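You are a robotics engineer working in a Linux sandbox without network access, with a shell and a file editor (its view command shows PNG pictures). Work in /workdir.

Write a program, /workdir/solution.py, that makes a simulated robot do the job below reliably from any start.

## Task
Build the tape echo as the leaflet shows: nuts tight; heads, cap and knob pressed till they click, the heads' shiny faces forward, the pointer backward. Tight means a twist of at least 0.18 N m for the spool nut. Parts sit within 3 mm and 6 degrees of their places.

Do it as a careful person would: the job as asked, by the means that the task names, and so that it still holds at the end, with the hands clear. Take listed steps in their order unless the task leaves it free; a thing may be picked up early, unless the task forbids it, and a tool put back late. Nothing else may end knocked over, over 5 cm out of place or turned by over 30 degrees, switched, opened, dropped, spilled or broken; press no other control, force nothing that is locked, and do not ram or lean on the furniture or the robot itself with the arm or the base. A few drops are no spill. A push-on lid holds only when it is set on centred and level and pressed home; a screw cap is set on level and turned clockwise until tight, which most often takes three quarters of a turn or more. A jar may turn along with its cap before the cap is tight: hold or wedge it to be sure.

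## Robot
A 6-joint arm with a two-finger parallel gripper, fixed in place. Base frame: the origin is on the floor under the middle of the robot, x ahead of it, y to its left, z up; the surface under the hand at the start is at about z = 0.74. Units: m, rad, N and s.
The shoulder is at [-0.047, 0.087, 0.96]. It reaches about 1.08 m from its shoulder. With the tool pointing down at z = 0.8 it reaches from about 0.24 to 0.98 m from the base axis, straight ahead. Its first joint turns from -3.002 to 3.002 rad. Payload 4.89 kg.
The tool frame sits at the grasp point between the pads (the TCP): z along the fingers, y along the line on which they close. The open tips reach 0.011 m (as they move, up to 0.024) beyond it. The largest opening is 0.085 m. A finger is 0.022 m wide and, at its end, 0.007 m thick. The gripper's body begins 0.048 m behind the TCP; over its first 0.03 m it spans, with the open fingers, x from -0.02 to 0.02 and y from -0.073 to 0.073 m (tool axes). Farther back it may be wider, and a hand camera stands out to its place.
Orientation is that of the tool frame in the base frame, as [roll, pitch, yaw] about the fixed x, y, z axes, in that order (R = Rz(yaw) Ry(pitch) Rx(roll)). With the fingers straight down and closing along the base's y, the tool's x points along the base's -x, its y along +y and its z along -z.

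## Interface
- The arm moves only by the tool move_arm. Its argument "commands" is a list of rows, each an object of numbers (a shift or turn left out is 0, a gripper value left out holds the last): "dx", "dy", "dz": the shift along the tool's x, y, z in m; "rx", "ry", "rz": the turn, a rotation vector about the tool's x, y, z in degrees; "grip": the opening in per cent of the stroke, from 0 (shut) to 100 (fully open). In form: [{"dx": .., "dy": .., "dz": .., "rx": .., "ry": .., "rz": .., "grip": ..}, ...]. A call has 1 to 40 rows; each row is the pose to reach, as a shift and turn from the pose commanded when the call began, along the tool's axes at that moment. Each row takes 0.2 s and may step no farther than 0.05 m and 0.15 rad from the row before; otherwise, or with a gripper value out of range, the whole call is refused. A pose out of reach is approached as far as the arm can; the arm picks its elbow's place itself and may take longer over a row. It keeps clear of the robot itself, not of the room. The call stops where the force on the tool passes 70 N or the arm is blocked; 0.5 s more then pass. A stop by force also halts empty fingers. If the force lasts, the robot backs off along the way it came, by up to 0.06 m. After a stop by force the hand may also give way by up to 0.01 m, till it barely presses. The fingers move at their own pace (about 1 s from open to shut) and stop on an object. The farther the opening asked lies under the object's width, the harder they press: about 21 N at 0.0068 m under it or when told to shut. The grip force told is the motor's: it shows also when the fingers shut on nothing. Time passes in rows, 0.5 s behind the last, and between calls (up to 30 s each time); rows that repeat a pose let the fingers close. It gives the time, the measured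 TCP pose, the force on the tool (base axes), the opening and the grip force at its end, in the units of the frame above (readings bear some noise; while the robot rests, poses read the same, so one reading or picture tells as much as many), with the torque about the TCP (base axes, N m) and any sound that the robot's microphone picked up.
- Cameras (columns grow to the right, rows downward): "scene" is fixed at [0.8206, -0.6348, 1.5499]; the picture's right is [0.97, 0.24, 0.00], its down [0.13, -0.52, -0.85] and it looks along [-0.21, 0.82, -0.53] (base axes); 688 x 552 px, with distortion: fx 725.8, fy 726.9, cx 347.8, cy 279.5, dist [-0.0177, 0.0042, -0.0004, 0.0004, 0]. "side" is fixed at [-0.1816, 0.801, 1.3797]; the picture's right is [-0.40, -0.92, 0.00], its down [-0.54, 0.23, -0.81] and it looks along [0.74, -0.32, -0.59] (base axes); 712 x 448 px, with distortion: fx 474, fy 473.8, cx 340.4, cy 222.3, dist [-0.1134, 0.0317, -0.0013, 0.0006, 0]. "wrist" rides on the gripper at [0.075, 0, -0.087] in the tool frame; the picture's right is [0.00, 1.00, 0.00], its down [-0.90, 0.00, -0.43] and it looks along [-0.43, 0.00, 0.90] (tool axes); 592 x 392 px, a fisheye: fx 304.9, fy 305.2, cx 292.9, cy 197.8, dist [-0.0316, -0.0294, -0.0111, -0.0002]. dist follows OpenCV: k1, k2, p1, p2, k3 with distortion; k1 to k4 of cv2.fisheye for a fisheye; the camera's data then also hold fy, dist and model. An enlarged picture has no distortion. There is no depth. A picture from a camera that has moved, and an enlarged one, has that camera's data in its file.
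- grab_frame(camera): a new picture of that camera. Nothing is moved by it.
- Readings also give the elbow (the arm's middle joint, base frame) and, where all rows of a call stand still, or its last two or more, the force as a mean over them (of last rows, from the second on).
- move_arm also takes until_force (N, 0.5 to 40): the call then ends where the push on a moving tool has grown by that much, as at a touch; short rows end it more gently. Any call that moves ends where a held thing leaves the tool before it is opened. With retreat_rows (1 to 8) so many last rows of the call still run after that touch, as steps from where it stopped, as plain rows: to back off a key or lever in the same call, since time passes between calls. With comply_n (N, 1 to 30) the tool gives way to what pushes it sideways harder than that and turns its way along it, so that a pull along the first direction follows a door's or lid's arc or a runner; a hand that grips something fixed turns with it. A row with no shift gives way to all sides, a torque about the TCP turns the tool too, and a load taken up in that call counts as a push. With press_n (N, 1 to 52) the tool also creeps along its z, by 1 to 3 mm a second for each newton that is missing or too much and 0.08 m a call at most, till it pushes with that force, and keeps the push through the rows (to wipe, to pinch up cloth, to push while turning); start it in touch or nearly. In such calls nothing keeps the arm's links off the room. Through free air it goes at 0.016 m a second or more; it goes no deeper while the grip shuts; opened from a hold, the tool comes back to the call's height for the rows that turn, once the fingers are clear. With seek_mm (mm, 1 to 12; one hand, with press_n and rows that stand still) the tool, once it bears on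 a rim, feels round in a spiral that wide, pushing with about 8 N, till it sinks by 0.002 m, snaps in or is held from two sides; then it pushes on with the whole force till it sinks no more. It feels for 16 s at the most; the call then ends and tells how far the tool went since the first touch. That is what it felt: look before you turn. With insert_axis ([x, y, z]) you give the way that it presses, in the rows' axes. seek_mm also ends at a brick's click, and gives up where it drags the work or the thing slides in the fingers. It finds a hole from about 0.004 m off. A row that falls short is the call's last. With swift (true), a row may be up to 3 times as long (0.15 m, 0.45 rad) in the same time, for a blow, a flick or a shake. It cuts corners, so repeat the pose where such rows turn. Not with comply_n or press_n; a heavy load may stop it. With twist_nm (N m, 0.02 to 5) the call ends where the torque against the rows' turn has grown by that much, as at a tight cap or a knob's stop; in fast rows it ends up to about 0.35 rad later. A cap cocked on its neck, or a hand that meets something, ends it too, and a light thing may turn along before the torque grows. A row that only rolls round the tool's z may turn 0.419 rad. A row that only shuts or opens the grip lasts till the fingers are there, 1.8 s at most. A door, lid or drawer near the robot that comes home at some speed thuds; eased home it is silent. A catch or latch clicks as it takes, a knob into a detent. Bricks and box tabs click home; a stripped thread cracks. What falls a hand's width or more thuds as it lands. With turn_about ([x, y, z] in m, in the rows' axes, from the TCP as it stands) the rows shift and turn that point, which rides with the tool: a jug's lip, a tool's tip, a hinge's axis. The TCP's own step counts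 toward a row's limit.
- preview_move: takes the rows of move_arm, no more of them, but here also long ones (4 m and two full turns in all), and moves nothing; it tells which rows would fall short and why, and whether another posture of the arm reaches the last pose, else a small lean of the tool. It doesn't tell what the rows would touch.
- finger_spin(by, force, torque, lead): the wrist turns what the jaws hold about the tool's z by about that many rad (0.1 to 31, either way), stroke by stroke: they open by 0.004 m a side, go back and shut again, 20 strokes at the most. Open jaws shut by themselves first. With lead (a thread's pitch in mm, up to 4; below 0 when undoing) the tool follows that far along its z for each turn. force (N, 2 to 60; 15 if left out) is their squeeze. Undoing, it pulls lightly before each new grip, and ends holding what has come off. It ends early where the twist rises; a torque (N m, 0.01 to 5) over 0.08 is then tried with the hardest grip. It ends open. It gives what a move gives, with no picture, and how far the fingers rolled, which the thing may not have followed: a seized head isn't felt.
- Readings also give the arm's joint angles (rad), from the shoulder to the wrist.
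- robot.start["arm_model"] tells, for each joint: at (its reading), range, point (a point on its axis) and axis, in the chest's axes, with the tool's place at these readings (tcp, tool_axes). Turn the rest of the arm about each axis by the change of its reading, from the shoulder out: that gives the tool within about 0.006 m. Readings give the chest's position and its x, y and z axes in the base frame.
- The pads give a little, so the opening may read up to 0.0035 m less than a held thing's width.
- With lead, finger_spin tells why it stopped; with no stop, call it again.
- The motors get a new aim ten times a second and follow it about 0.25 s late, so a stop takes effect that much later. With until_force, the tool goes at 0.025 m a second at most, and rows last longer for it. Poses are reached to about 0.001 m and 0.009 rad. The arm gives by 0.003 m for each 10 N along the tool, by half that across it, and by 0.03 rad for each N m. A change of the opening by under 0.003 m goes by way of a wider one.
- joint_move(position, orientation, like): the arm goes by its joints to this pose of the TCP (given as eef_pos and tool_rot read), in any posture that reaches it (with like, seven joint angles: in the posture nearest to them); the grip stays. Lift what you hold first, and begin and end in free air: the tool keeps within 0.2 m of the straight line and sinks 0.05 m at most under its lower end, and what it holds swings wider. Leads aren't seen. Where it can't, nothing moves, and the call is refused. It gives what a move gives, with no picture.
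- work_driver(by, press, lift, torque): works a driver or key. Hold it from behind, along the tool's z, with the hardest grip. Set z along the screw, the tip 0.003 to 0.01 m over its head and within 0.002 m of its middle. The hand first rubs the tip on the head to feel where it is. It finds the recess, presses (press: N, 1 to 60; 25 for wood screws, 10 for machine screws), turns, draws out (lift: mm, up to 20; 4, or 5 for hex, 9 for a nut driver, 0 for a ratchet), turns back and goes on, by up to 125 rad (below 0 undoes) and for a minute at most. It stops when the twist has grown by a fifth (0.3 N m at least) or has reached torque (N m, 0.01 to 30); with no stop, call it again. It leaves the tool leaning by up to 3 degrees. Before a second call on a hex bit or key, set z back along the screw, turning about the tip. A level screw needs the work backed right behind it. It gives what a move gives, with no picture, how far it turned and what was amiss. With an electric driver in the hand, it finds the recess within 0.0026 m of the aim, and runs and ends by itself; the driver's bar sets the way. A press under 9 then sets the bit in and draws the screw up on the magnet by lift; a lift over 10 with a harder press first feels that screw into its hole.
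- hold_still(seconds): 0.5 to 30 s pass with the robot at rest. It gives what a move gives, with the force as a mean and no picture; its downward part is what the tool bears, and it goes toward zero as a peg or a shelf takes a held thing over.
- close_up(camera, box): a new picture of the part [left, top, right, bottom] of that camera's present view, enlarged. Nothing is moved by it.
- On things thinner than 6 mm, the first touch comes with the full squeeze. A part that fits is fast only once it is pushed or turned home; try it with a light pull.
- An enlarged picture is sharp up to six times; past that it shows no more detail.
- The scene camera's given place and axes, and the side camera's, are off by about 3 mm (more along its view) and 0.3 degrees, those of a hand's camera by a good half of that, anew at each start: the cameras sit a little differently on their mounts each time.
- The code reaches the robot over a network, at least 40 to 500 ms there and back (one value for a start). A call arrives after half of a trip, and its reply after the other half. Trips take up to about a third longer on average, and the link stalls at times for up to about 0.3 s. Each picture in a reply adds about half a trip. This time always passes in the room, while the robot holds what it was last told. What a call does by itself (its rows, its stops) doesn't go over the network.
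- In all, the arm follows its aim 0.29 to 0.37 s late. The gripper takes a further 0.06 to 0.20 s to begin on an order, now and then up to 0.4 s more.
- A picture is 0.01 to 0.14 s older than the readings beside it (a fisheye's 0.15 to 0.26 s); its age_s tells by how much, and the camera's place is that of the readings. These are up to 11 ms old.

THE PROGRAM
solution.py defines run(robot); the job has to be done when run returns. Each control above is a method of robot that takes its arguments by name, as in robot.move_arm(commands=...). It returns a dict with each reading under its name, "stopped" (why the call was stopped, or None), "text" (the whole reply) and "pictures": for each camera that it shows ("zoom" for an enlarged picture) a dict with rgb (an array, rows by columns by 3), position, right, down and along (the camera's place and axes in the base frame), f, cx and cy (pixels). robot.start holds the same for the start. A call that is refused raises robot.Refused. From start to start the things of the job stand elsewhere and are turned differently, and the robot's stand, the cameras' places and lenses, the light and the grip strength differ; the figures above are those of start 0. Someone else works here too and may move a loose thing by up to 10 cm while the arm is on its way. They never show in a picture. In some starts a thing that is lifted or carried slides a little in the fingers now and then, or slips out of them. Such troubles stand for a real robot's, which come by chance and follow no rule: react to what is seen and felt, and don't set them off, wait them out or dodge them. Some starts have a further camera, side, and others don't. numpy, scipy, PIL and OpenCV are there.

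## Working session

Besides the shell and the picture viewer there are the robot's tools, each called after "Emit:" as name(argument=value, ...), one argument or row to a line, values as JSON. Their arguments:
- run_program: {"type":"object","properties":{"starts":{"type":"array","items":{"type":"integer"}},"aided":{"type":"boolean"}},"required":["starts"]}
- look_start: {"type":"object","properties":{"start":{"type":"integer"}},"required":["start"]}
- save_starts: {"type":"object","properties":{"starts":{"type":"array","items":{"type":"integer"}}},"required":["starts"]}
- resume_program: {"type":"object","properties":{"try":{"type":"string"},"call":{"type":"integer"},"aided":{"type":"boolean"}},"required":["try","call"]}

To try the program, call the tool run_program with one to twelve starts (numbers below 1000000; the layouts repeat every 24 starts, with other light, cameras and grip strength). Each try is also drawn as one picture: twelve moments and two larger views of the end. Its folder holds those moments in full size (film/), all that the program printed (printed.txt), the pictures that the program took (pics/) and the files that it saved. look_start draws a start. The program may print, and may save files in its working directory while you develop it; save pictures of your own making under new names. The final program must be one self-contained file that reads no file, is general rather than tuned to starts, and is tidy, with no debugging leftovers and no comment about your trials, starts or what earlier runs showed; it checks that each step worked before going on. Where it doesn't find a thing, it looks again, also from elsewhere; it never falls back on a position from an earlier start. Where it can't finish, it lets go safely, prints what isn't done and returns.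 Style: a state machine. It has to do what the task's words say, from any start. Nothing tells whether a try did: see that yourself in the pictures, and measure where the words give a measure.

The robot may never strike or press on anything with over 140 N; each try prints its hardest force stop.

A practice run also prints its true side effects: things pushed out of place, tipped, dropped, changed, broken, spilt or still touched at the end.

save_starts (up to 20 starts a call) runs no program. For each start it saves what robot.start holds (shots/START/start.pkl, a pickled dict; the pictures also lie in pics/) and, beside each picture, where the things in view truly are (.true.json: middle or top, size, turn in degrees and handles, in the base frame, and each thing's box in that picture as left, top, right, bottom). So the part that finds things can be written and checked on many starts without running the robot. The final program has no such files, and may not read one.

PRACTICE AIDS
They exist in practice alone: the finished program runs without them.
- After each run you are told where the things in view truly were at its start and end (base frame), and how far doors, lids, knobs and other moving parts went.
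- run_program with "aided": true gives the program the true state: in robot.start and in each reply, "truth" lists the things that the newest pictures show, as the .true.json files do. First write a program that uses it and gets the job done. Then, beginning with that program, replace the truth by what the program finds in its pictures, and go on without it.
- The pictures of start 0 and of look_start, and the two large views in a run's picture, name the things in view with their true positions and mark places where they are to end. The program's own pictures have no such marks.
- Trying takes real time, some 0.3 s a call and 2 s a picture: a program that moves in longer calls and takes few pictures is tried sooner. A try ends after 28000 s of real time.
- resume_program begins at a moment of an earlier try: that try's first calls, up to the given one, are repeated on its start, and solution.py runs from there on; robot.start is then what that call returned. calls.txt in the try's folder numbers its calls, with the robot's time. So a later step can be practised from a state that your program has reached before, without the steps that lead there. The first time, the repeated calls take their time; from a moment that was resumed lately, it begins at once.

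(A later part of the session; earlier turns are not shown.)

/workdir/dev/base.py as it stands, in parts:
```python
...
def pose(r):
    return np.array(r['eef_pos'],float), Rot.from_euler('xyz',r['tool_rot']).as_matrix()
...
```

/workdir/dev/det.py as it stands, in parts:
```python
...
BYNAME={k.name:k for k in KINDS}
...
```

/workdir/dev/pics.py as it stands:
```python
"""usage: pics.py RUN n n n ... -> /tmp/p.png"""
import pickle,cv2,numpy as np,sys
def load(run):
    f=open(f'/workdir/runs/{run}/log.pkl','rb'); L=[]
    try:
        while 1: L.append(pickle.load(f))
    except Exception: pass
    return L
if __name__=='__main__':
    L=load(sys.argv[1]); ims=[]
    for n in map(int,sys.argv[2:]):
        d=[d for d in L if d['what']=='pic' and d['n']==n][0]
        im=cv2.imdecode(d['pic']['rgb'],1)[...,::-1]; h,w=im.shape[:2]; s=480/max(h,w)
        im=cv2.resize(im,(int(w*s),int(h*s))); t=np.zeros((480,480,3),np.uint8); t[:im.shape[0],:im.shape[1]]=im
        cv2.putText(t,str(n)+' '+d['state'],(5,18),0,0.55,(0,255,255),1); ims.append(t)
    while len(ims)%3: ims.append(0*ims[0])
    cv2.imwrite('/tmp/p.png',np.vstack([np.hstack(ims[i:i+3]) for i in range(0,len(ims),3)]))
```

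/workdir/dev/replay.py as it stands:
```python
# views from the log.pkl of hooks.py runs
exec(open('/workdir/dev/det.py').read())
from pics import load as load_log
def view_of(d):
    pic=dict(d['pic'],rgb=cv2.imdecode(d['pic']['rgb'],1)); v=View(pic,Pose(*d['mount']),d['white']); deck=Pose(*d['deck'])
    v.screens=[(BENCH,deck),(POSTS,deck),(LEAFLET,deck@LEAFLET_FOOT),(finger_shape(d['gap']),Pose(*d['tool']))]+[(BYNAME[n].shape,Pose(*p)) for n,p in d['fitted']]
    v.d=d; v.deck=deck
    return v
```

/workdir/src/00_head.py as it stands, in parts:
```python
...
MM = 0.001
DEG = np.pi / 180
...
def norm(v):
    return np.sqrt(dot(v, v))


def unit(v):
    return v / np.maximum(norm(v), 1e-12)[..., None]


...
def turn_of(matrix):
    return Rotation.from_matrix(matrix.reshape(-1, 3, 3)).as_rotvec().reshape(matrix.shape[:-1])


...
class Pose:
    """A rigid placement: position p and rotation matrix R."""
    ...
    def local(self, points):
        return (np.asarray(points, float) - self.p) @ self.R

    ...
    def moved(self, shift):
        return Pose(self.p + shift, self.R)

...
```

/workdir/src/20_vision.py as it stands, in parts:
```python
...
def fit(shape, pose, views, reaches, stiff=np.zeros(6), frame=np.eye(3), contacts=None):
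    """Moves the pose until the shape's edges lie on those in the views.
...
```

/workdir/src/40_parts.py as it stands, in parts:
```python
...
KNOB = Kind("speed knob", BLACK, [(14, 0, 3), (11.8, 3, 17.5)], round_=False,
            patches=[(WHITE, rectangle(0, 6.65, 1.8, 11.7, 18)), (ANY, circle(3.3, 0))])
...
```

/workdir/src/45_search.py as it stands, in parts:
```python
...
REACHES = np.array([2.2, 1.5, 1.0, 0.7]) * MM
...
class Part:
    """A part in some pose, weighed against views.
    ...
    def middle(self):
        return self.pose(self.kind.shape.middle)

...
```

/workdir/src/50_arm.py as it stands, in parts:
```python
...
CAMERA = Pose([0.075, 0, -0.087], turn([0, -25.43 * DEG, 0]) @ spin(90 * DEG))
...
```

View /tmp/o.png

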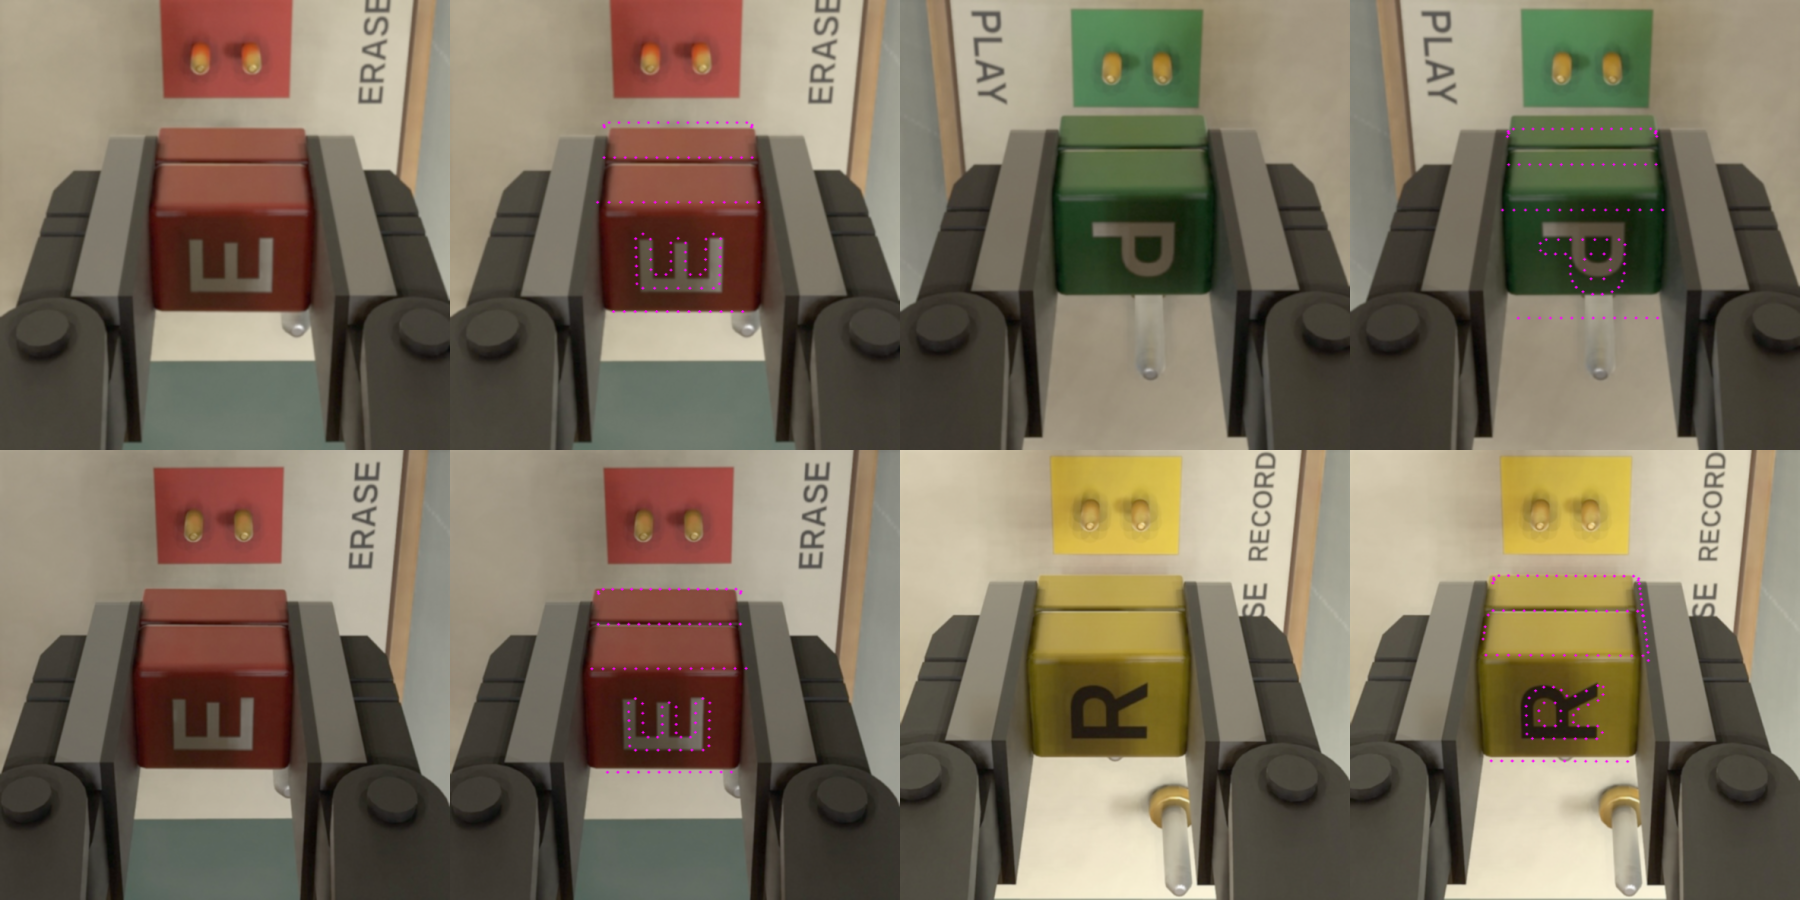

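```bash
cd /workdir; cat > dev/hand_data.py <<'E'
exec(open('/workdir/dev/replay.py').read())
def hand_cases(pattern=('017','019')):
    for run in sorted(sum((glob.glob('/workdir/runs/%s*'%p) for p in pattern),[])):
        L=load_log(run.split('/')[-1]); P={d['n']:d for d in L if d['what']=='pic'}; last=None
        for f in L:
            if f['what']=='fit' and f['tag']=='fresh': last=None
            if f['what']=='fit' and f['tag']=='in_hand':
                v=view_of(P[f['n']]); k=BYNAME[f['kind']]; tool=Pose(*v.d['tool']); hold=last=last or Pose(*v.d['hold'])
                m=(tool@hold)(k.shape.middle); t=min([t for t in v.d['truth'] if t['name']==k.name],key=lambda t:norm(m-t['centre']))
                yield run[-9:],f['n'],k,v,tool,hold,tool.local(t['centre'])-hold(k.shape.middle),t
E
cat > /tmp/hand2.py <<'E'
exec(open('/workdir/dev/hand_data.py').read())
out=collections.defaultdict(list)
for run,n,k,v,tool,hold,tr,t in hand_cases():
    ray=unit(hold(k.shape.middle)-CAMERA.p); perp=np.cross([0,1,0],ray)
    start=(tool@hold).moved(tool.R@(tr*(1,0,1)))
    st=np.array([0.1,1,0.1,100,3,.3 if k is KNOB else 100])
    c=[Part(k,fit(k.shape,start.moved(tool.R@ray*a*MM),[v],np.r_[3*MM,REACHES,.7*MM],st,tool.R),[v]) for a in (0,4)]
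    p=max(c,key=lambda p:p.score); d=tool.local(p.middle())-hold(k.shape.middle)
    out[k.name].append('%s/%d(%.1f %.1f y%.1f p%.1f s%.2f|%.1f %.1f)'%(run.split('t')[-1],n,d@ray/MM,d@perp/MM,d[1]/MM,(turn_of(p.pose.R@start.R.T)@tool.R)[1]/DEG,p.score,tr@ray/MM,tr@perp/MM))
for k,r in out.items(): print(k,'\n   ',' '.join(r))
E
python3 /tmp/hand2.py
```

```text
full spool 
    0/24(1.0 0.5 y0.8 p0.2 s0.85|-0.2 0.3) 0/25(0.9 0.5 y0.5 p-0.0 s0.79|-0.5 -0.3) 17/98(0.1 0.1 y1.1 p-0.0 s0.89|-0.7 -0.4) 2/81(0.5 0.0 y-0.9 p-0.1 s0.89|-0.7 -0.5) 9/23(0.6 -0.0 y-0.3 p-0.3 s0.90|-1.3 -0.5) 14/23(1.1 0.2 y0.1 p-0.3 s0.89|-0.4 -0.0) 6/23(1.1 0.8 y0.9 p-0.3 s0.88|0.4 0.4) 7/23(1.3 0.3 y0.0 p-0.1 s0.90|-0.7 0.1) 8/23(1.4 0.6 y-0.7 p-0.3 s0.86|-0.2 0.3)
empty spool 
    0/30(1.6 0.9 y-0.2 p-0.2 s0.84|0.7 1.0) 17/103(1.4 0.2 y1.1 p-0.3 s0.83|0.3 -0.5) 2/86(-1.1 -1.2 y-0.3 p-0.0 s0.89|-2.1 -1.9) 9/28(0.8 -0.1 y-0.1 p-0.3 s0.88|-0.8 -0.6) 14/33(0.6 -0.0 y-0.4 p-0.3 s0.86|-0.4 -0.3) 14/34(0.6 0.2 y-0.3 p-0.4 s0.82|-1.3 -0.4) 6/34(0.9 -0.2 y-1.0 p-0.1 s0.80|0.0 -0.0) 7/33(0.4 0.6 y0.8 p-0.0 s0.81|-0.8 0.3) 8/42(1.1 0.2 y0.1 p-0.1 s0.85|-0.7 1.1)
spool nut 
    0/35(0.3 -0.0 y-0.3 p0.1 s0.82|-0.2 -0.0) 0/40(1.9 -0.0 y0.3 p-0.7 s0.82|-0.6 0.3) 0/44(0.5 -0.1 y0.5 p0.2 s0.83|-0.1 -0.7) 17/108(-0.5 0.6 y0.7 p0.0 s0.85|-1.1 -0.3) 17/113(0.5 0.3 y0.3 p0.1 s0.72|0.1 -1.4) 2/91(-0.1 0.1 y-0.7 p0.1 s0.80|-0.3 -0.2) 2/96(0.6 0.0 y0.1 p-0.2 s0.78|-1.7 -0.0) 9/33(0.1 -0.1 y0.1 p-0.1 s0.87|-0.8 -0.6) 9/38(0.3 -0.4 y-0.0 p0.3 s0.88|-0.7 -0.3) 14/28(0.3 -0.2 y-0.5 p0.2 s0.82|-0.4 -1.0) 14/39(0.2 0.2 y-0.5 p0.3 s0.85|-0.6 0.4) 6/29(0.2 0.1 y-0.0 p0.1 s0.85|0.7 -0.6) 6/40(1.6 0.3 y1.0 p-0.6 s0.79|-0.1 1.3) 7/28(0.4 -0.1 y-0.5 p0.2 s0.86|-0.1 -0.0) 7/42(0.1 0.7 y0.6 p0.1 s0.68|-0.3 -0.1) 8/36(0.1 -0.4 y-0.3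 p0.3 s0.86|-0.1 0.3) 8/52(0.2 0.4 y-0.8 p-0.8 s0.72|0.1 -0.2) 8/56(0.5 -0.3 y-0.0 p0.2 s0.75|0.1 0.1)
speed knob 
    0/49(2.8 -0.5 y0.0 p0.7 s0.72|-0.1 -0.1) 17/118(1.3 -0.5 y0.2 p0.4 s0.71|0.4 -1.2) 2/102(5.5 -0.6 y-0.2 p-0.6 s0.52|1.3 -0.6) 2/106(2.0 -0.1 y0.0 p0.4 s0.77|-0.6 -0.2) 9/43(0.5 0.7 y0.5 p0.0 s0.78|-0.9 -0.9)
erase head 
    0/55(2.4 -0.6 y-0.2 p1.5 s0.82|-0.1 -0.1) 0/59(3.1 -0.6 y-0.0 p0.3 s0.76|-0.9 0.0) 17/23(4.2 -0.5 y0.4 p0.4 s0.80|0.3 -0.8) 17/24(4.2 -0.6 y0.2 p0.3 s0.72|0.2 -0.5) 17/25(3.6 -0.6 y0.3 p1.1 s0.63|0.4 -0.9) 17/26(3.8 -0.4 y0.4 p0.2 s0.75|-0.4 -0.7) 17/27(3.8 -0.7 y0.1 p0.7 s0.62|0.6 -1.1) 17/28(2.8 -0.8 y-0.1 p0.8 s0.81|-0.2 -1.4) 17/32(-0.2 -0.1 y-0.0 p-0.3 s0.77|-0.3 -1.0) 2/23(2.5 0.1 y-0.8 p0.7 s0.73|-1.0 -0.1) 9/48(2.7 -0.0 y-0.3 p0.3 s0.81|-1.0 -1.2)
record head 
    0/64(4.1 -0.7 y0.2 p-0.0 s0.69|-0.1 -0.4) 17/38(5.7 -0.0 y0.2 p-1.0 s0.84|1.2 -1.0) 17/39(5.5 0.1 y0.2 p-0.8 s0.84|0.6 -1.2) 17/43(2.6 1.2 y0.2 p0.3 s0.66|-1.0 -0.7) 2/28(2.6 -0.1 y-0.1 p0.7 s0.84|-0.8 -1.0) 9/53(3.0 0.2 y-0.7 p0.4 s0.72|-0.9 -0.5) 9/54(2.7 0.3 y-0.7 p0.4 s0.67|-1.1 -0.3)
play head 
    0/69(2.7 -0.5 y0.2 p0.2 s0.74|-0.7 -0.7) 0/70(0.9 -0.5 y0.3 p0.3 s0.74|-0.7 -1.1) 17/48(5.0 2.5 y0.1 p0.7 s0.56|1.4 1.1) 17/49(4.8 2.4 y0.1 p0.4 s0.71|1.2 1.4) 17/50(1.9 2.2 y0.1 p0.7 s0.34|1.4 1.6) 17/51(2.7 2.5 y0.4 p0.1 s0.72|1.8 1.2) 17/52(4.8 2.8 y0.3 p1.2 s0.44|1.6 1.5) 2/33(3.0 0.4 y-0.3 p0.5 s0.66|-0.7 0.5) 9/59(2.8 0.3 y-0.8 p0.1 s0.77|-0.5 -0.4)
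head cover 
    0/76(3.4 1.6 y0.4 p0.2 s0.66|-0.3 1.1) 0/77(3.6 1.6 y0.3 p0.1 s0.66|-0.2 1.2) 17/58(2.6 1.9 y0.5 p0.2 s0.63|-1.7 1.1) 17/59(3.2 2.2 y0.5 p0.2 s0.64|-1.4 1.3) 2/39(2.9 0.5 y-0.5 p0.1 s0.66|-0.6 0.3) 2/40(2.8 0.9 y-0.9 p0.1 s0.71|-0.7 -0.1) 9/65(2.0 0.9 y-0.4 p0.1 s0.74|-1.0 0.4)
guide roller 
    0/82(0.8 0.2 y-0.4 p0.3 s0.32|-0.2 0.3) 0/87(0.3 0.6 y0.2 p0.0 s0.54|0.0 0.2) 0/92(1.0 -0.5 y-0.1 p0.2 s0.53|0.1 -0.1) 17/64(1.2 0.1 y0.6 p-0.1 s0.36|-0.8 -1.2) 17/69(1.5 -0.8 y1.0 p-0.2 s0.38|0.6 -1.8) 17/74(1.6 -0.2 y0.8 p-0.1 s0.48|-0.3 -0.8) 2/46(-1.6 -1.5 y-0.1 p0.7 s0.22|-2.7 -1.6) 2/51(-0.3 0.6 y-0.9 p-1.2 s0.44|-0.9 -0.1) 2/56(1.0 -0.1 y0.2 p0.0 s0.30|-0.9 -0.5) 9/70(0.5 -0.1 y0.5 p-0.0 s0.39|-0.8 -0.3) 9/76(0.9 0.2 y0.3 p0.3 s0.76|0.3 -0.9) 9/80(1.4 0.2 y0.3 p-0.1 s0.50|-0.6 0.2) 9/85(-0.1 0.8 y-0.6 p-0.0 s0.70|-0.8 0.6) 9/89(1.3 -0.2 y0.3 p-0.1 s0.43|-1.0 -0.7)
capstan sleeve 
    0/97(-0.4 0.7 y-0.4 p0.1 s0.79|-1.0 0.5) 17/79(0.6 0.2 y0.9 p-0.1 s0.69|-0.2 -0.5) 2/62(0.1 -0.1 y-1.2 p-0.1 s0.73|-0.5 -0.2) 2/66(1.4 -0.3 y-0.5 p0.0 s0.69|-1.4 0.0) 9/94(-0.1 -0.4 y-0.4 p-0.3 s0.69|-0.9 -0.7)
pinch roller 
    0/102(1.7 -0.1 y-0.3 p0.1 s0.82|0.8 -0.3) 17/84(2.3 -0.1 y1.1 p-0.4 s0.84|0.3 -1.1) 17/88(1.0 0.5 y0.7 p-0.3 s0.79|0.1 -1.4) 2/71(0.3 -0.1 y0.0 p-0.2 s0.84|-1.0 -0.7) 9/99(0.5 0.0 y0.5 p-0.4 s0.83|-0.8 -0.6)
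roller cap 
    0/107(2.7 0.5 y-0.3 p0.0 s0.64|-0.9 -0.8) 17/93(3.2 0.6 y0.8 p-0.3 s0.69|-0.7 -1.6) 2/76(1.8 -0.1 y-0.3 p-0.2 s0.63|-1.7 -1.3) 9/104(2.2 -0.0 y-0.2 p-0.1 s0.75|-1.6 -0.4)
```

```bash
cd /workdir; ls; ls src dev; wc -l src/*.py; cat src/00_head.py src/10_shapes.py
```

```text
dev
pics
runs
shots
solution.py
src
start0
tools_truth.py
dev:
base.py
build.sh
cal0.npy
cal0.py
close_test.py
data.py
decks.pkl
decks.py
det.py
draw.py
exp.py
hand_data.py
hdr.py
hooks.py
kin.py
layouts.py
letters.pkl
lib.py
meas.py
meas2.py
meas3.py
mock.py
mont.py
old_collect.py
phys.py
pics.py
plan1.py
plan_test.py
play.pkl
reco.pkl
replay.py
survey_test.py
two.sh
vis0.py
why.py

src:
00_head.py
10_shapes.py
20_vision.py
30_bench.py
40_parts.py
45_search.py
50_arm.py
60_world.py
65_grasps.py
70_job.py
   88 src/00_head.py
  109 src/10_shapes.py
  153 src/20_vision.py
   61 src/30_bench.py
  156 src/40_parts.py
  242 src/45_search.py
  215 src/50_arm.py
   90 src/60_world.py
  183 src/65_grasps.py
  450 src/70_job.py
 1747 total
"""Builds the tape echo as its leaflet shows.

Everything is found with the cameras by fitting measured shapes to the edges in the pictures. A state
machine then takes each part through look, pick, (set upright,) place, fit and check.
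Lengths are in metres, except in the shape tables, which are in millimetres.
"""
import collections
import enum
import functools
import itertools

import cv2
import numpy as np
from numpy.lib.stride_tricks import sliding_window_view
from scipy import ndimage, sparse
from scipy.spatial.transform import Rotation

MM = 0.001
DEG = np.pi / 180
UP = np.array([0.0, 0.0, 1.0])


# ---------------------------------------------------------------- geometry

def dot(a, b):
    return np.einsum("...i,...i->...", a, b)


def norm(v):
    return np.sqrt(dot(v, v))


def unit(v):
    return v / np.maximum(norm(v), 1e-12)[..., None]


def turn(vector):
    """Rotation matrix of a rotation vector (or of many)."""
    vector = np.asarray(vector, float)
    return Rotation.from_rotvec(vector.reshape(-1, 3)).as_matrix().reshape(vector.shape + (3,))


def turn_of(matrix):
    return Rotation.from_matrix(matrix.reshape(-1, 3, 3)).as_rotvec().reshape(matrix.shape[:-1])


def spin(angle):
    return turn(np.asarray(angle, float)[..., None] * UP)


def swing(a, b):
    """The shortest rotation that takes direction a to direction b."""
    axis = np.cross(a, b) + [1e-12, 0, 0]
    return turn(unit(axis) * np.arctan2(norm(axis), dot(a, b))[..., None])


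def wrap(angle):
    return (angle + np.pi) % (2 * np.pi) - np.pi


def heading(v):
    return np.arctan2(v[..., 1], v[..., 0])


class Pose:
    """A rigid placement: position p and rotation matrix R."""

    def __init__(self, p=(0, 0, 0), R=None):
        self.p = np.array(p, float)
        self.R = np.eye(3) if R is None else np.array(R, float)

    def __matmul__(self, other):
        return Pose(self.p + self.R @ other.p, self.R @ other.R)

    def __call__(self, points):
        return self.p + np.asarray(points, float) @ self.R.T

    def local(self, points):
        return (np.asarray(points, float) - self.p) @ self.R

    def inverse(self):
        return Pose(-self.p @ self.R, self.R.T)

    def moved(self, shift):
        return Pose(self.p + shift, self.R)

    def tilt(self):
        return np.arccos(np.clip(self.R[2, 2], -1, 1))


# ---------------------------------------------------------------- shapes

class Shape:
    """A body made of upright cylinders and boxes, with further lines drawn on it (all in mm).

    cylinders: (radius, bottom, top[, x, y]); boxes: (lowest corner, highest corner); lines: chains of points.
    """

    def __init__(self, cylinders=(), boxes=(), lines=(), step=1.5, edged=True):
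        self.cylinders = np.array([(*c, 0, 0)[:5] for c in cylinders], float).reshape(-1, 5) * MM
        self.boxes = np.array(boxes, float).reshape(-1, 2, 3) * MM
        self.step = step * MM
        circles = []
        segments = [np.array(pair, float) * MM for line in lines for pair in zip(line, line[1:])]
        if edged:
            circles = [(r, z, x, y) for r, z0, z1, x, y in self.cylinders for z in (z0, z1)]
            for box in self.boxes:
                corners = np.array(list(itertools.product(*box.T)))
                segments += [corners[[i, i | k]] for i in range(8) for k in (1, 2, 4) if not i & k]
        points, tangents = [np.zeros((0, 3))], [np.zeros((0, 3))]
        for r, z, x, y in circles:
            a = np.linspace(0, 2 * np.pi, max(12, int(2 * np.pi * r / self.step)), endpoint=False)
            points.append(np.c_[x + r * np.cos(a), y + r * np.sin(a), 0 * a + z])
            tangents.append(np.c_[-np.sin(a), np.cos(a), 0 * a])
        for a, b in segments:
            t = self._shares(norm(b - a))
            points.append(a + t[:, None] * (b - a))
            tangents.append(np.tile(unit(b - a), (len(t), 1)))
        self.points, self.tangents = np.vstack(points), np.vstack(tangents)
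        flanks = [(r, z0 + t * (z1 - z0), x, y, s) for r, z0, z1, x, y in self.cylinders if edged
                  for t in self._shares(z1 - z0) for s in (-1, 1)]
        self.flanks = np.array(flanks).reshape(-1, 5)
        corners = np.vstack([self.points, *self.boxes, *([(x - r, y - r, z0), (x + r, y + r, z1)]
                                                         for r, z0, z1, x, y in self.cylinders)])
        self.bounds = corners.min(0), corners.max(0)
        self.corners = np.array(list(itertools.product(*zip(*self.bounds))))
        self.middle = (self.bounds[0] + self.bounds[1]) / 2
        self.radius = norm((self.points if len(self.points) else corners) - self.middle).max()

    def _shares(self, length):
        n = max(1, int(round(length / self.step)))
        return (np.arange(n) + 0.5) / n

    def blocks(self, points, eye, slack=0.15 * MM):
        """Tells which points the body hides from the eye (both in the body's frame)."""
        way = eye - points + 1e-12
        (px, py, pz), (wx, wy, wz) = (np.moveaxis(v, -1, 0).copy() for v in (points, way))
        hidden = np.zeros(wx.shape, bool)

        def between(low, high, start, run):
            t0, t1 = (low + slack - start) / run, (high - slack - start) / run
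            return np.minimum(t0, t1), np.maximum(t0, t1)

        def crossed(*spans):
            enters, leaves = zip(*spans)
            return functools.reduce(np.maximum, enters, 0) < functools.reduce(np.minimum, leaves, 1)

        for r, z0, z1, x, y in self.cylinders:
            a, b = wx * wx + wy * wy, (px - x) * wx + (py - y) * wy
            root = np.sqrt(np.maximum(b * b - a * ((px - x) ** 2 + (py - y) ** 2 - (r - slack) ** 2), 0))
            hidden |= crossed(((-b - root) / a, (root - b) / a), between(z0, z1, pz, wz))
        for low, high in self.boxes:
            hidden |= crossed(*map(between, low, high, (px, py, pz), (wx, wy, wz)))
        return hidden

    def outline(self, eye):
        """Edge points, their directions and their visibility from eyes (..., 3) in the body's frame."""
        eye = eye[..., None, :]
        r, z, x, y, side = self.flanks.T
        away = eye[..., :2] - np.c_[x, y]
        a = heading(away) + side * np.arccos(np.minimum(r / norm(away), 1))
        flank = np.stack([x + r * np.cos(a), y + r * np.sin(a), 0 * a + z], -1)
        points = np.concatenate([np.broadcast_to(self.points, eye.shape[:-2] + self.points.shape), flank], -2)
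        tangents = np.vstack([self.tangents, np.tile(UP, (len(r), 1))])
        end_on = np.abs(dot(unit(eye - points), tangents)) > 0.95
        return points, tangents, ~self.blocks(points, eye) & ~end_on

    def distance(self, points):
        """Signed distance of points (in the body's frame) from the body."""
        px, py, pz = axes = np.moveaxis(points, -1, 0).copy()

        def beyond(value, low, high):
            return np.maximum(low - value, value - high)

        solids = [list(map(beyond, axes, low, high)) for low, high in self.boxes]
        solids += [[np.hypot(px - x, py - y) - r, beyond(pz, z0, z1)] for r, z0, z1, x, y in self.cylinders]
        return functools.reduce(np.minimum, (np.sqrt(sum(np.maximum(gap, 0) ** 2 for gap in gaps))
                                             + np.minimum(functools.reduce(np.maximum, gaps), 0) for gaps in solids))

    def normals(self, points):
        probes = points[:, None] + 1e-5 * np.eye(3)
        return unit(self.distance(probes) - self.distance(points)[:, None])

    def skin(self):
        """Points spread over the body's surface."""
        axes = [np.arange(low - self.step / 3, high + self.step, self.step) for low, high in zip(*self.bounds)]
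        points = np.stack(np.meshgrid(*axes), -1).reshape(-1, 3)
        points = points[np.abs(self.distance(points)) < self.step / 2]
        return points - self.normals(points) * self.distance(points)[:, None]


def rectangle(x, y, width, depth, z=0):
    return [(x + i * width / 2, y + k * depth / 2, z) for i, k in ((-1, -1), (1, -1), (1, 1), (-1, 1), (-1, -1))]


def circle(radius, z, x=0, y=0):
    return [(x + radius * np.cos(a), y + radius * np.sin(a), z) for a in np.linspace(0, 2 * np.pi, 17)]
```

```bash
cd /workdir; cat src/20_vision.py src/30_bench.py
```

```text
# ---------------------------------------------------------------- pictures and fitting

class View:
    """An enlarged (distortion-free) picture with its camera.

    `mount` corrects the camera's given place, `white` is the colour that the deck's plate has in it.
    """

    def __init__(self, picture, mount=Pose(), white=np.zeros(3)):
        axes = np.array([picture["right"], picture["down"], picture["along"]], float).T
        self.given = Pose(picture["position"], Rotation.from_matrix(axes).as_matrix())
        self.camera = self.given @ mount
        self.f = float(picture["f"])
        self.centre = np.array([picture["cx"], picture["cy"]]) - 0.5
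        self.rgb = cv2.GaussianBlur(np.asarray(picture["rgb"], np.float32), (0, 0), 0.9)
        self.tone = np.log(self.rgb + 20)
        self.size = np.array(self.rgb.shape[1::-1])
        self.white, self.screens = white, []

    def project(self, points):
        q = self.camera.local(points)
        return self.centre + self.f * q[..., :2] / np.maximum(q[..., 2:], 1e-3)

    def rays(self, pixels):
        q = (pixels - self.centre) / self.f
        return unit(np.concatenate([q, np.ones_like(q[..., :1])], -1)) @ self.camera.R.T

    def on_level(self, pixels, z):
        rays = self.rays(pixels)
        return self.camera.p + rays * (z - self.camera.p[2]) / np.minimum(rays[..., 2:], -1e-3)

    def scale(self, point):
        """Pixels for a metre at a point."""
        return self.f / max(self.camera.local(point)[2], 0.01)

    def rim(self, points):
        """How far out in the picture points lie: 0 in its middle, 1 at its border."""
        return np.abs(2 * self.project(points) / self.size - 1).max(-1)

    def shows(self, points, margin=3):
        """Tells which points lie in the picture with none of the known bodies in front of them."""
        pixels = self.project(points)
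        clear = ((pixels > margin) & (pixels < self.size - 1 - margin)).all(-1)
        for shape, pose in self.screens:
            clear &= ~shape.blocks(pose.local(points), pose.local(self.camera.p))
        return clear

    def sample(self, image, pixels):
        flat = pixels.reshape(-1, pixels.shape[-2], 2).astype(np.float32)
        values = cv2.remap(image, flat, None, cv2.INTER_LINEAR, borderMode=cv2.BORDER_REPLICATE)
        return values.reshape(pixels.shape[:-1] + image.shape[2:])

    def colours(self, points):
        """Lightness, redness and blueness at the points, as logarithms and against the plate's colour."""
        red, green, blue = np.moveaxis(np.log(self.sample(self.rgb, self.project(points)) + 8), -1, 0)
        return np.stack([(red + green + blue) / 3, red - green, blue - green], -1) - self.white

    def edges(self, shape, pose, reach):
        """Looks for the shape's edges within `reach` of where the pose puts them.

        Gives the edge points, the normals of the planes through the eye and the edges found, the
        points' distances from these planes and a trust in each from 0 to 1.
        """
        points, tangents, seen = shape.outline(pose.local(self.camera.p))
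        points, tangents = pose(points[seen]), tangents[seen] @ pose.R.T
        seen = self.shows(points)
        points, tangents = points[seen], tangents[seen]
        if not len(points):
            return points, points, np.zeros(0), np.zeros(0)
        pixels = self.project(points)
        along = unit(self.project(points + 1e-4 * tangents) - pixels)
        across = along[:, ::-1] * (-1, 1)
        span = max(1.5, reach * self.scale(points.mean(0)))
        stride = max(0.5, min(1.0, span / 12))
        lag = int(round(1.25 / stride))
        steps = stride * np.arange(-int(span / stride) - lag - 1, int(span / stride) + lag + 2)
        line = pixels[:, None] + across[:, None] * steps[:, None]
        wide = np.clip(0.25 * shape.step * self.scale(points.mean(0)), 1, 3)
        strips = np.array([self.sample(self.tone, line + k * wide * along[:, None]) for k in (-1, 0, 1)])
        jumps = strips[:, :, 2 * lag:] - strips[:, :, :-2 * lag]
        jump = np.maximum(norm(jumps.mean(0)) - 0.5 * norm(jumps[0] - jumps[2]), 0)
        before, here, after = jump[:, :-2], jump[:, 1:-1], jump[:, 2:]
        steps = steps[lag + 1:-lag - 1]
        trust = here ** 2 / (here ** 2 + 0.07 ** 2) * ((here >= before) & (here > after))
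        merit = trust * here ** 0.25 * np.exp(-0.8 * (steps / span) ** 2)
        k = np.arange(len(points)), merit.argmax(1)
        fine = 0.5 * (before[k] - after[k]) / np.minimum(before[k] - 2 * here[k] + after[k], -1e-6)
        found = pixels + across * (steps[k[1]] + stride * np.clip(fine, -1, 1))[:, None]
        normals = unit(np.cross(self.rays(found), self.rays(found + along)))
        return points, normals, dot(normals, points - self.camera.p), trust[k]


def fit(shape, pose, views, reaches, stiff=np.zeros(6), frame=np.eye(3), contacts=None):
    """Moves the pose until the shape's edges lie on those in the views.

    `stiff` holds the pose near its start: three shifts and three turns along the axes of `frame`, each as
    a number of edge points that pull it back. `contacts` gives for a pose the points that must touch
    something, with the normals and the gaps there.
    """
    start, lever = pose, shape.radius
    for reach in reaches:
        found = [view.edges(shape, pose, reach) for view in views]
        count = sum(len(edges[0]) for edges in found)
        if count < 8:
            break
        if contacts:
            points, normals, gaps = contacts(pose)
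            found.append((points, normals, gaps, np.full(len(gaps), 0.1 * count * reach / MM)))
        points, normals, misses, trust = map(np.concatenate, zip(*found))
        slopes = np.c_[normals @ frame, np.cross(points - pose.p, normals) @ frame / lever]
        drift = np.r_[(pose.p - start.p) @ frame, turn_of(pose.R @ start.R.T) @ frame * lever]
        step, weights = np.zeros(6), trust.copy()
        for width in (0.7, 0.45, 0.3):
            weights[:count] = (trust / (1 + ((misses + slopes @ step) / (width * reach)) ** 2) ** 2)[:count]
            normal = slopes.T * weights @ slopes + np.diag(stiff + 0.05)
            step = -np.linalg.solve(normal, slopes.T @ (weights * misses) + stiff * drift)
        pose = Pose(pose.p + frame @ step[:3], turn(frame @ step[3:] / lever) @ pose.R)
    return pose


def support(shape, pose, views, slack):
    """The share of the shape's visible edges that the views show, and these edges' length in a view."""
    _, _, misses, trust = map(np.concatenate, zip(*(v.edges(shape, pose, 1.5 * slack) for v in views)))
    share = (trust * np.exp(-0.5 * (misses / slack) ** 2)).sum() / (len(trust) + 5)
    return float(share), len(trust) * shape.step / len(views)


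def calibrate(shape, pose, mount, views, reaches):
    """Fits a level body's place and the camera's true place on its mount to views from several sides."""
    lever = 0.2
    doubt = np.r_[np.full(4, 1e-3), np.full(3, 0.1), np.full(3, 0.8)]
    for reach in reaches:
        found = []
        for view in views:
            view.camera = view.given @ mount
            points, normals, misses, trust = view.edges(shape, pose, reach)
            axes = view.given.R
            found.append((np.c_[normals, np.cross(points - pose.p, normals)[:, 2] / lever, -normals @ axes,
                                np.cross(normals, points - view.camera.p) @ axes / lever], misses, trust))
        slopes, misses, trust = map(np.concatenate, zip(*found))
        drift = np.r_[np.zeros(4), mount.p, turn_of(mount.R) * lever]
        step = np.zeros(10)
        for width in (0.7, 0.45, 0.3):
            weights = trust / (1 + ((misses + slopes @ step) / (width * reach)) ** 2) ** 2
            step = -np.linalg.solve(slopes.T * weights @ slopes + np.diag(doubt),
                                    slopes.T @ (weights * misses) + doubt * drift)
        pose = Pose(pose.p + step[:3], spin(step[3] / lever) @ pose.R)
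        mount = Pose(mount.p + step[4:7], turn(step[7:] / lever) @ mount.R)
    for view in views:
        view.camera = view.given @ mount
    return pose, mount


# ---------------------------------------------------------------- the work place
# All in mm in the deck's frame: origin in the middle of its top plate, x to the right, y backward, z up.

TABLE_Z, BOARD_Z = -62, -50
PLATE_HEIGHT = 0.74 - TABLE_Z * MM
HEAD_X = (-48, -18, 12)
GUIDE_POSTS = ((-98, -64), (-112, -12), (112, -12))
CAPSTAN, PINCH_POST, SPINDLES, SHAFT = (66, -22), (66, -47), ((-78, 46), (78, 46)), (0, 50)

DECK_MARKS = Shape(lines=[rectangle(0, 0, 264, 174)] + [rectangle(x, -50, 22, 26) for x in HEAD_X], step=3)
POSTS = Shape([(3, 0, 26, *at) for at in (*GUIDE_POSTS, CAPSTAN)] + [(3, 0, 31, *PINCH_POST), (3, 0, 12, *SHAFT)]
              + [(5.6, 0, 3.7, *at) for at in (*GUIDE_POSTS, CAPSTAN, PINCH_POST)]
              + [(17, 0, 5, *at) for at in SPINDLES] + [(4, 0, 32, *at) for at in SPINDLES]
              + [(3, 0, 13.5, x, -50) for x in (-71, 35)]
              + [(1.75, 0, 8.3, x, y) for x in HEAD_X for y in (-55, -45)], step=3)
BENCH = Shape(boxes=[((-135, -90, -120), (135, 90, 0)), ((-370, -105, -120), (370, 105, BOARD_Z)),
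                     ((-600, -370, -120), (600, 225, TABLE_Z))], edged=False)
LEVELS = [Shape(boxes=[box / MM], edged=False) for box in BENCH.boxes]
ROOM = Shape([(25, TABLE_Z, 1200, x, 170) for x in (-590, 590)],
             [((-1500, 225, -100), (1500, 500, 1200)), ((-1200, -300, -100), (-610, 225, 1200))], edged=False)
LEAFLET = Shape(boxes=[((-212, 0, 0), (212, 120, 310))], edged=False)
LEAFLET_FOOT = Pose(np.array([0, 119, TABLE_Z]) * MM, turn([-12 * DEG, 0, 0]))


def find_deck(view):
    """The deck's pose by its row of red, yellow and green squares, or None."""
    red, green, blue = np.moveaxis(view.tone, -1, 0)
    spots = []
    for mask in (red - green > 0.5, (green - blue > 0.5) & (np.abs(red - green - 0.15) < 0.25),
                 (green - red > 0.2) & (green - blue > 0.1)):
        _, _, stats, middles = cv2.connectedComponentsWithStats(mask.astype(np.uint8))
        spots.append(view.on_level(middles[1:][stats[1:, cv2.CC_STAT_AREA] > 10], PLATE_HEIGHT))
    best, deck = 0.3, None
    for left, right in itertools.product(spots[0], spots[2]):
        middle = (left + right) / 2
        if abs(norm(right - left) - 60 * MM) < 12 * MM and (norm(spots[1] - middle) < 10 * MM).any():
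            R = spin(heading(right - left))
            pose = fit(DECK_MARKS, Pose(middle - R @ [HEAD_X[1] * MM, -50 * MM, 0], R), [view],
                       np.array([12, 10, 8, 6, 4, 3, 2, 2]) * MM, np.array([0, 0, 1, 1e3, 1e3, 0]))
            score, _ = support(DECK_MARKS, pose, [view], 1.2 * MM)
            if score > best:
                best, deck = score, Pose(pose.p, spin(heading(pose.R[:, 0])))
    return deck


def floor_under(deck, points):
    """The height of the table, the board or the deck's plate under points."""
    local = deck.local(points)
    level = np.full(local.shape[:-1], TABLE_Z * MM)
    for low, high in BENCH.boxes[1::-1]:
        level[((local[..., :2] > low[:2]) & (local[..., :2] < high[:2])).all(-1)] = high[2]
    return deck.p[2] + level


def on_bench(deck, points, margin):
    """Tells which points lie over the table and clear of the leaflet."""
    x, y, _ = deck.local(points).T / MM
    free = LEAFLET.distance((deck @ LEAFLET_FOOT).local(points)) > margin
    return free & (np.abs(x) < 600) & (y > -365) & (y < 227)
```

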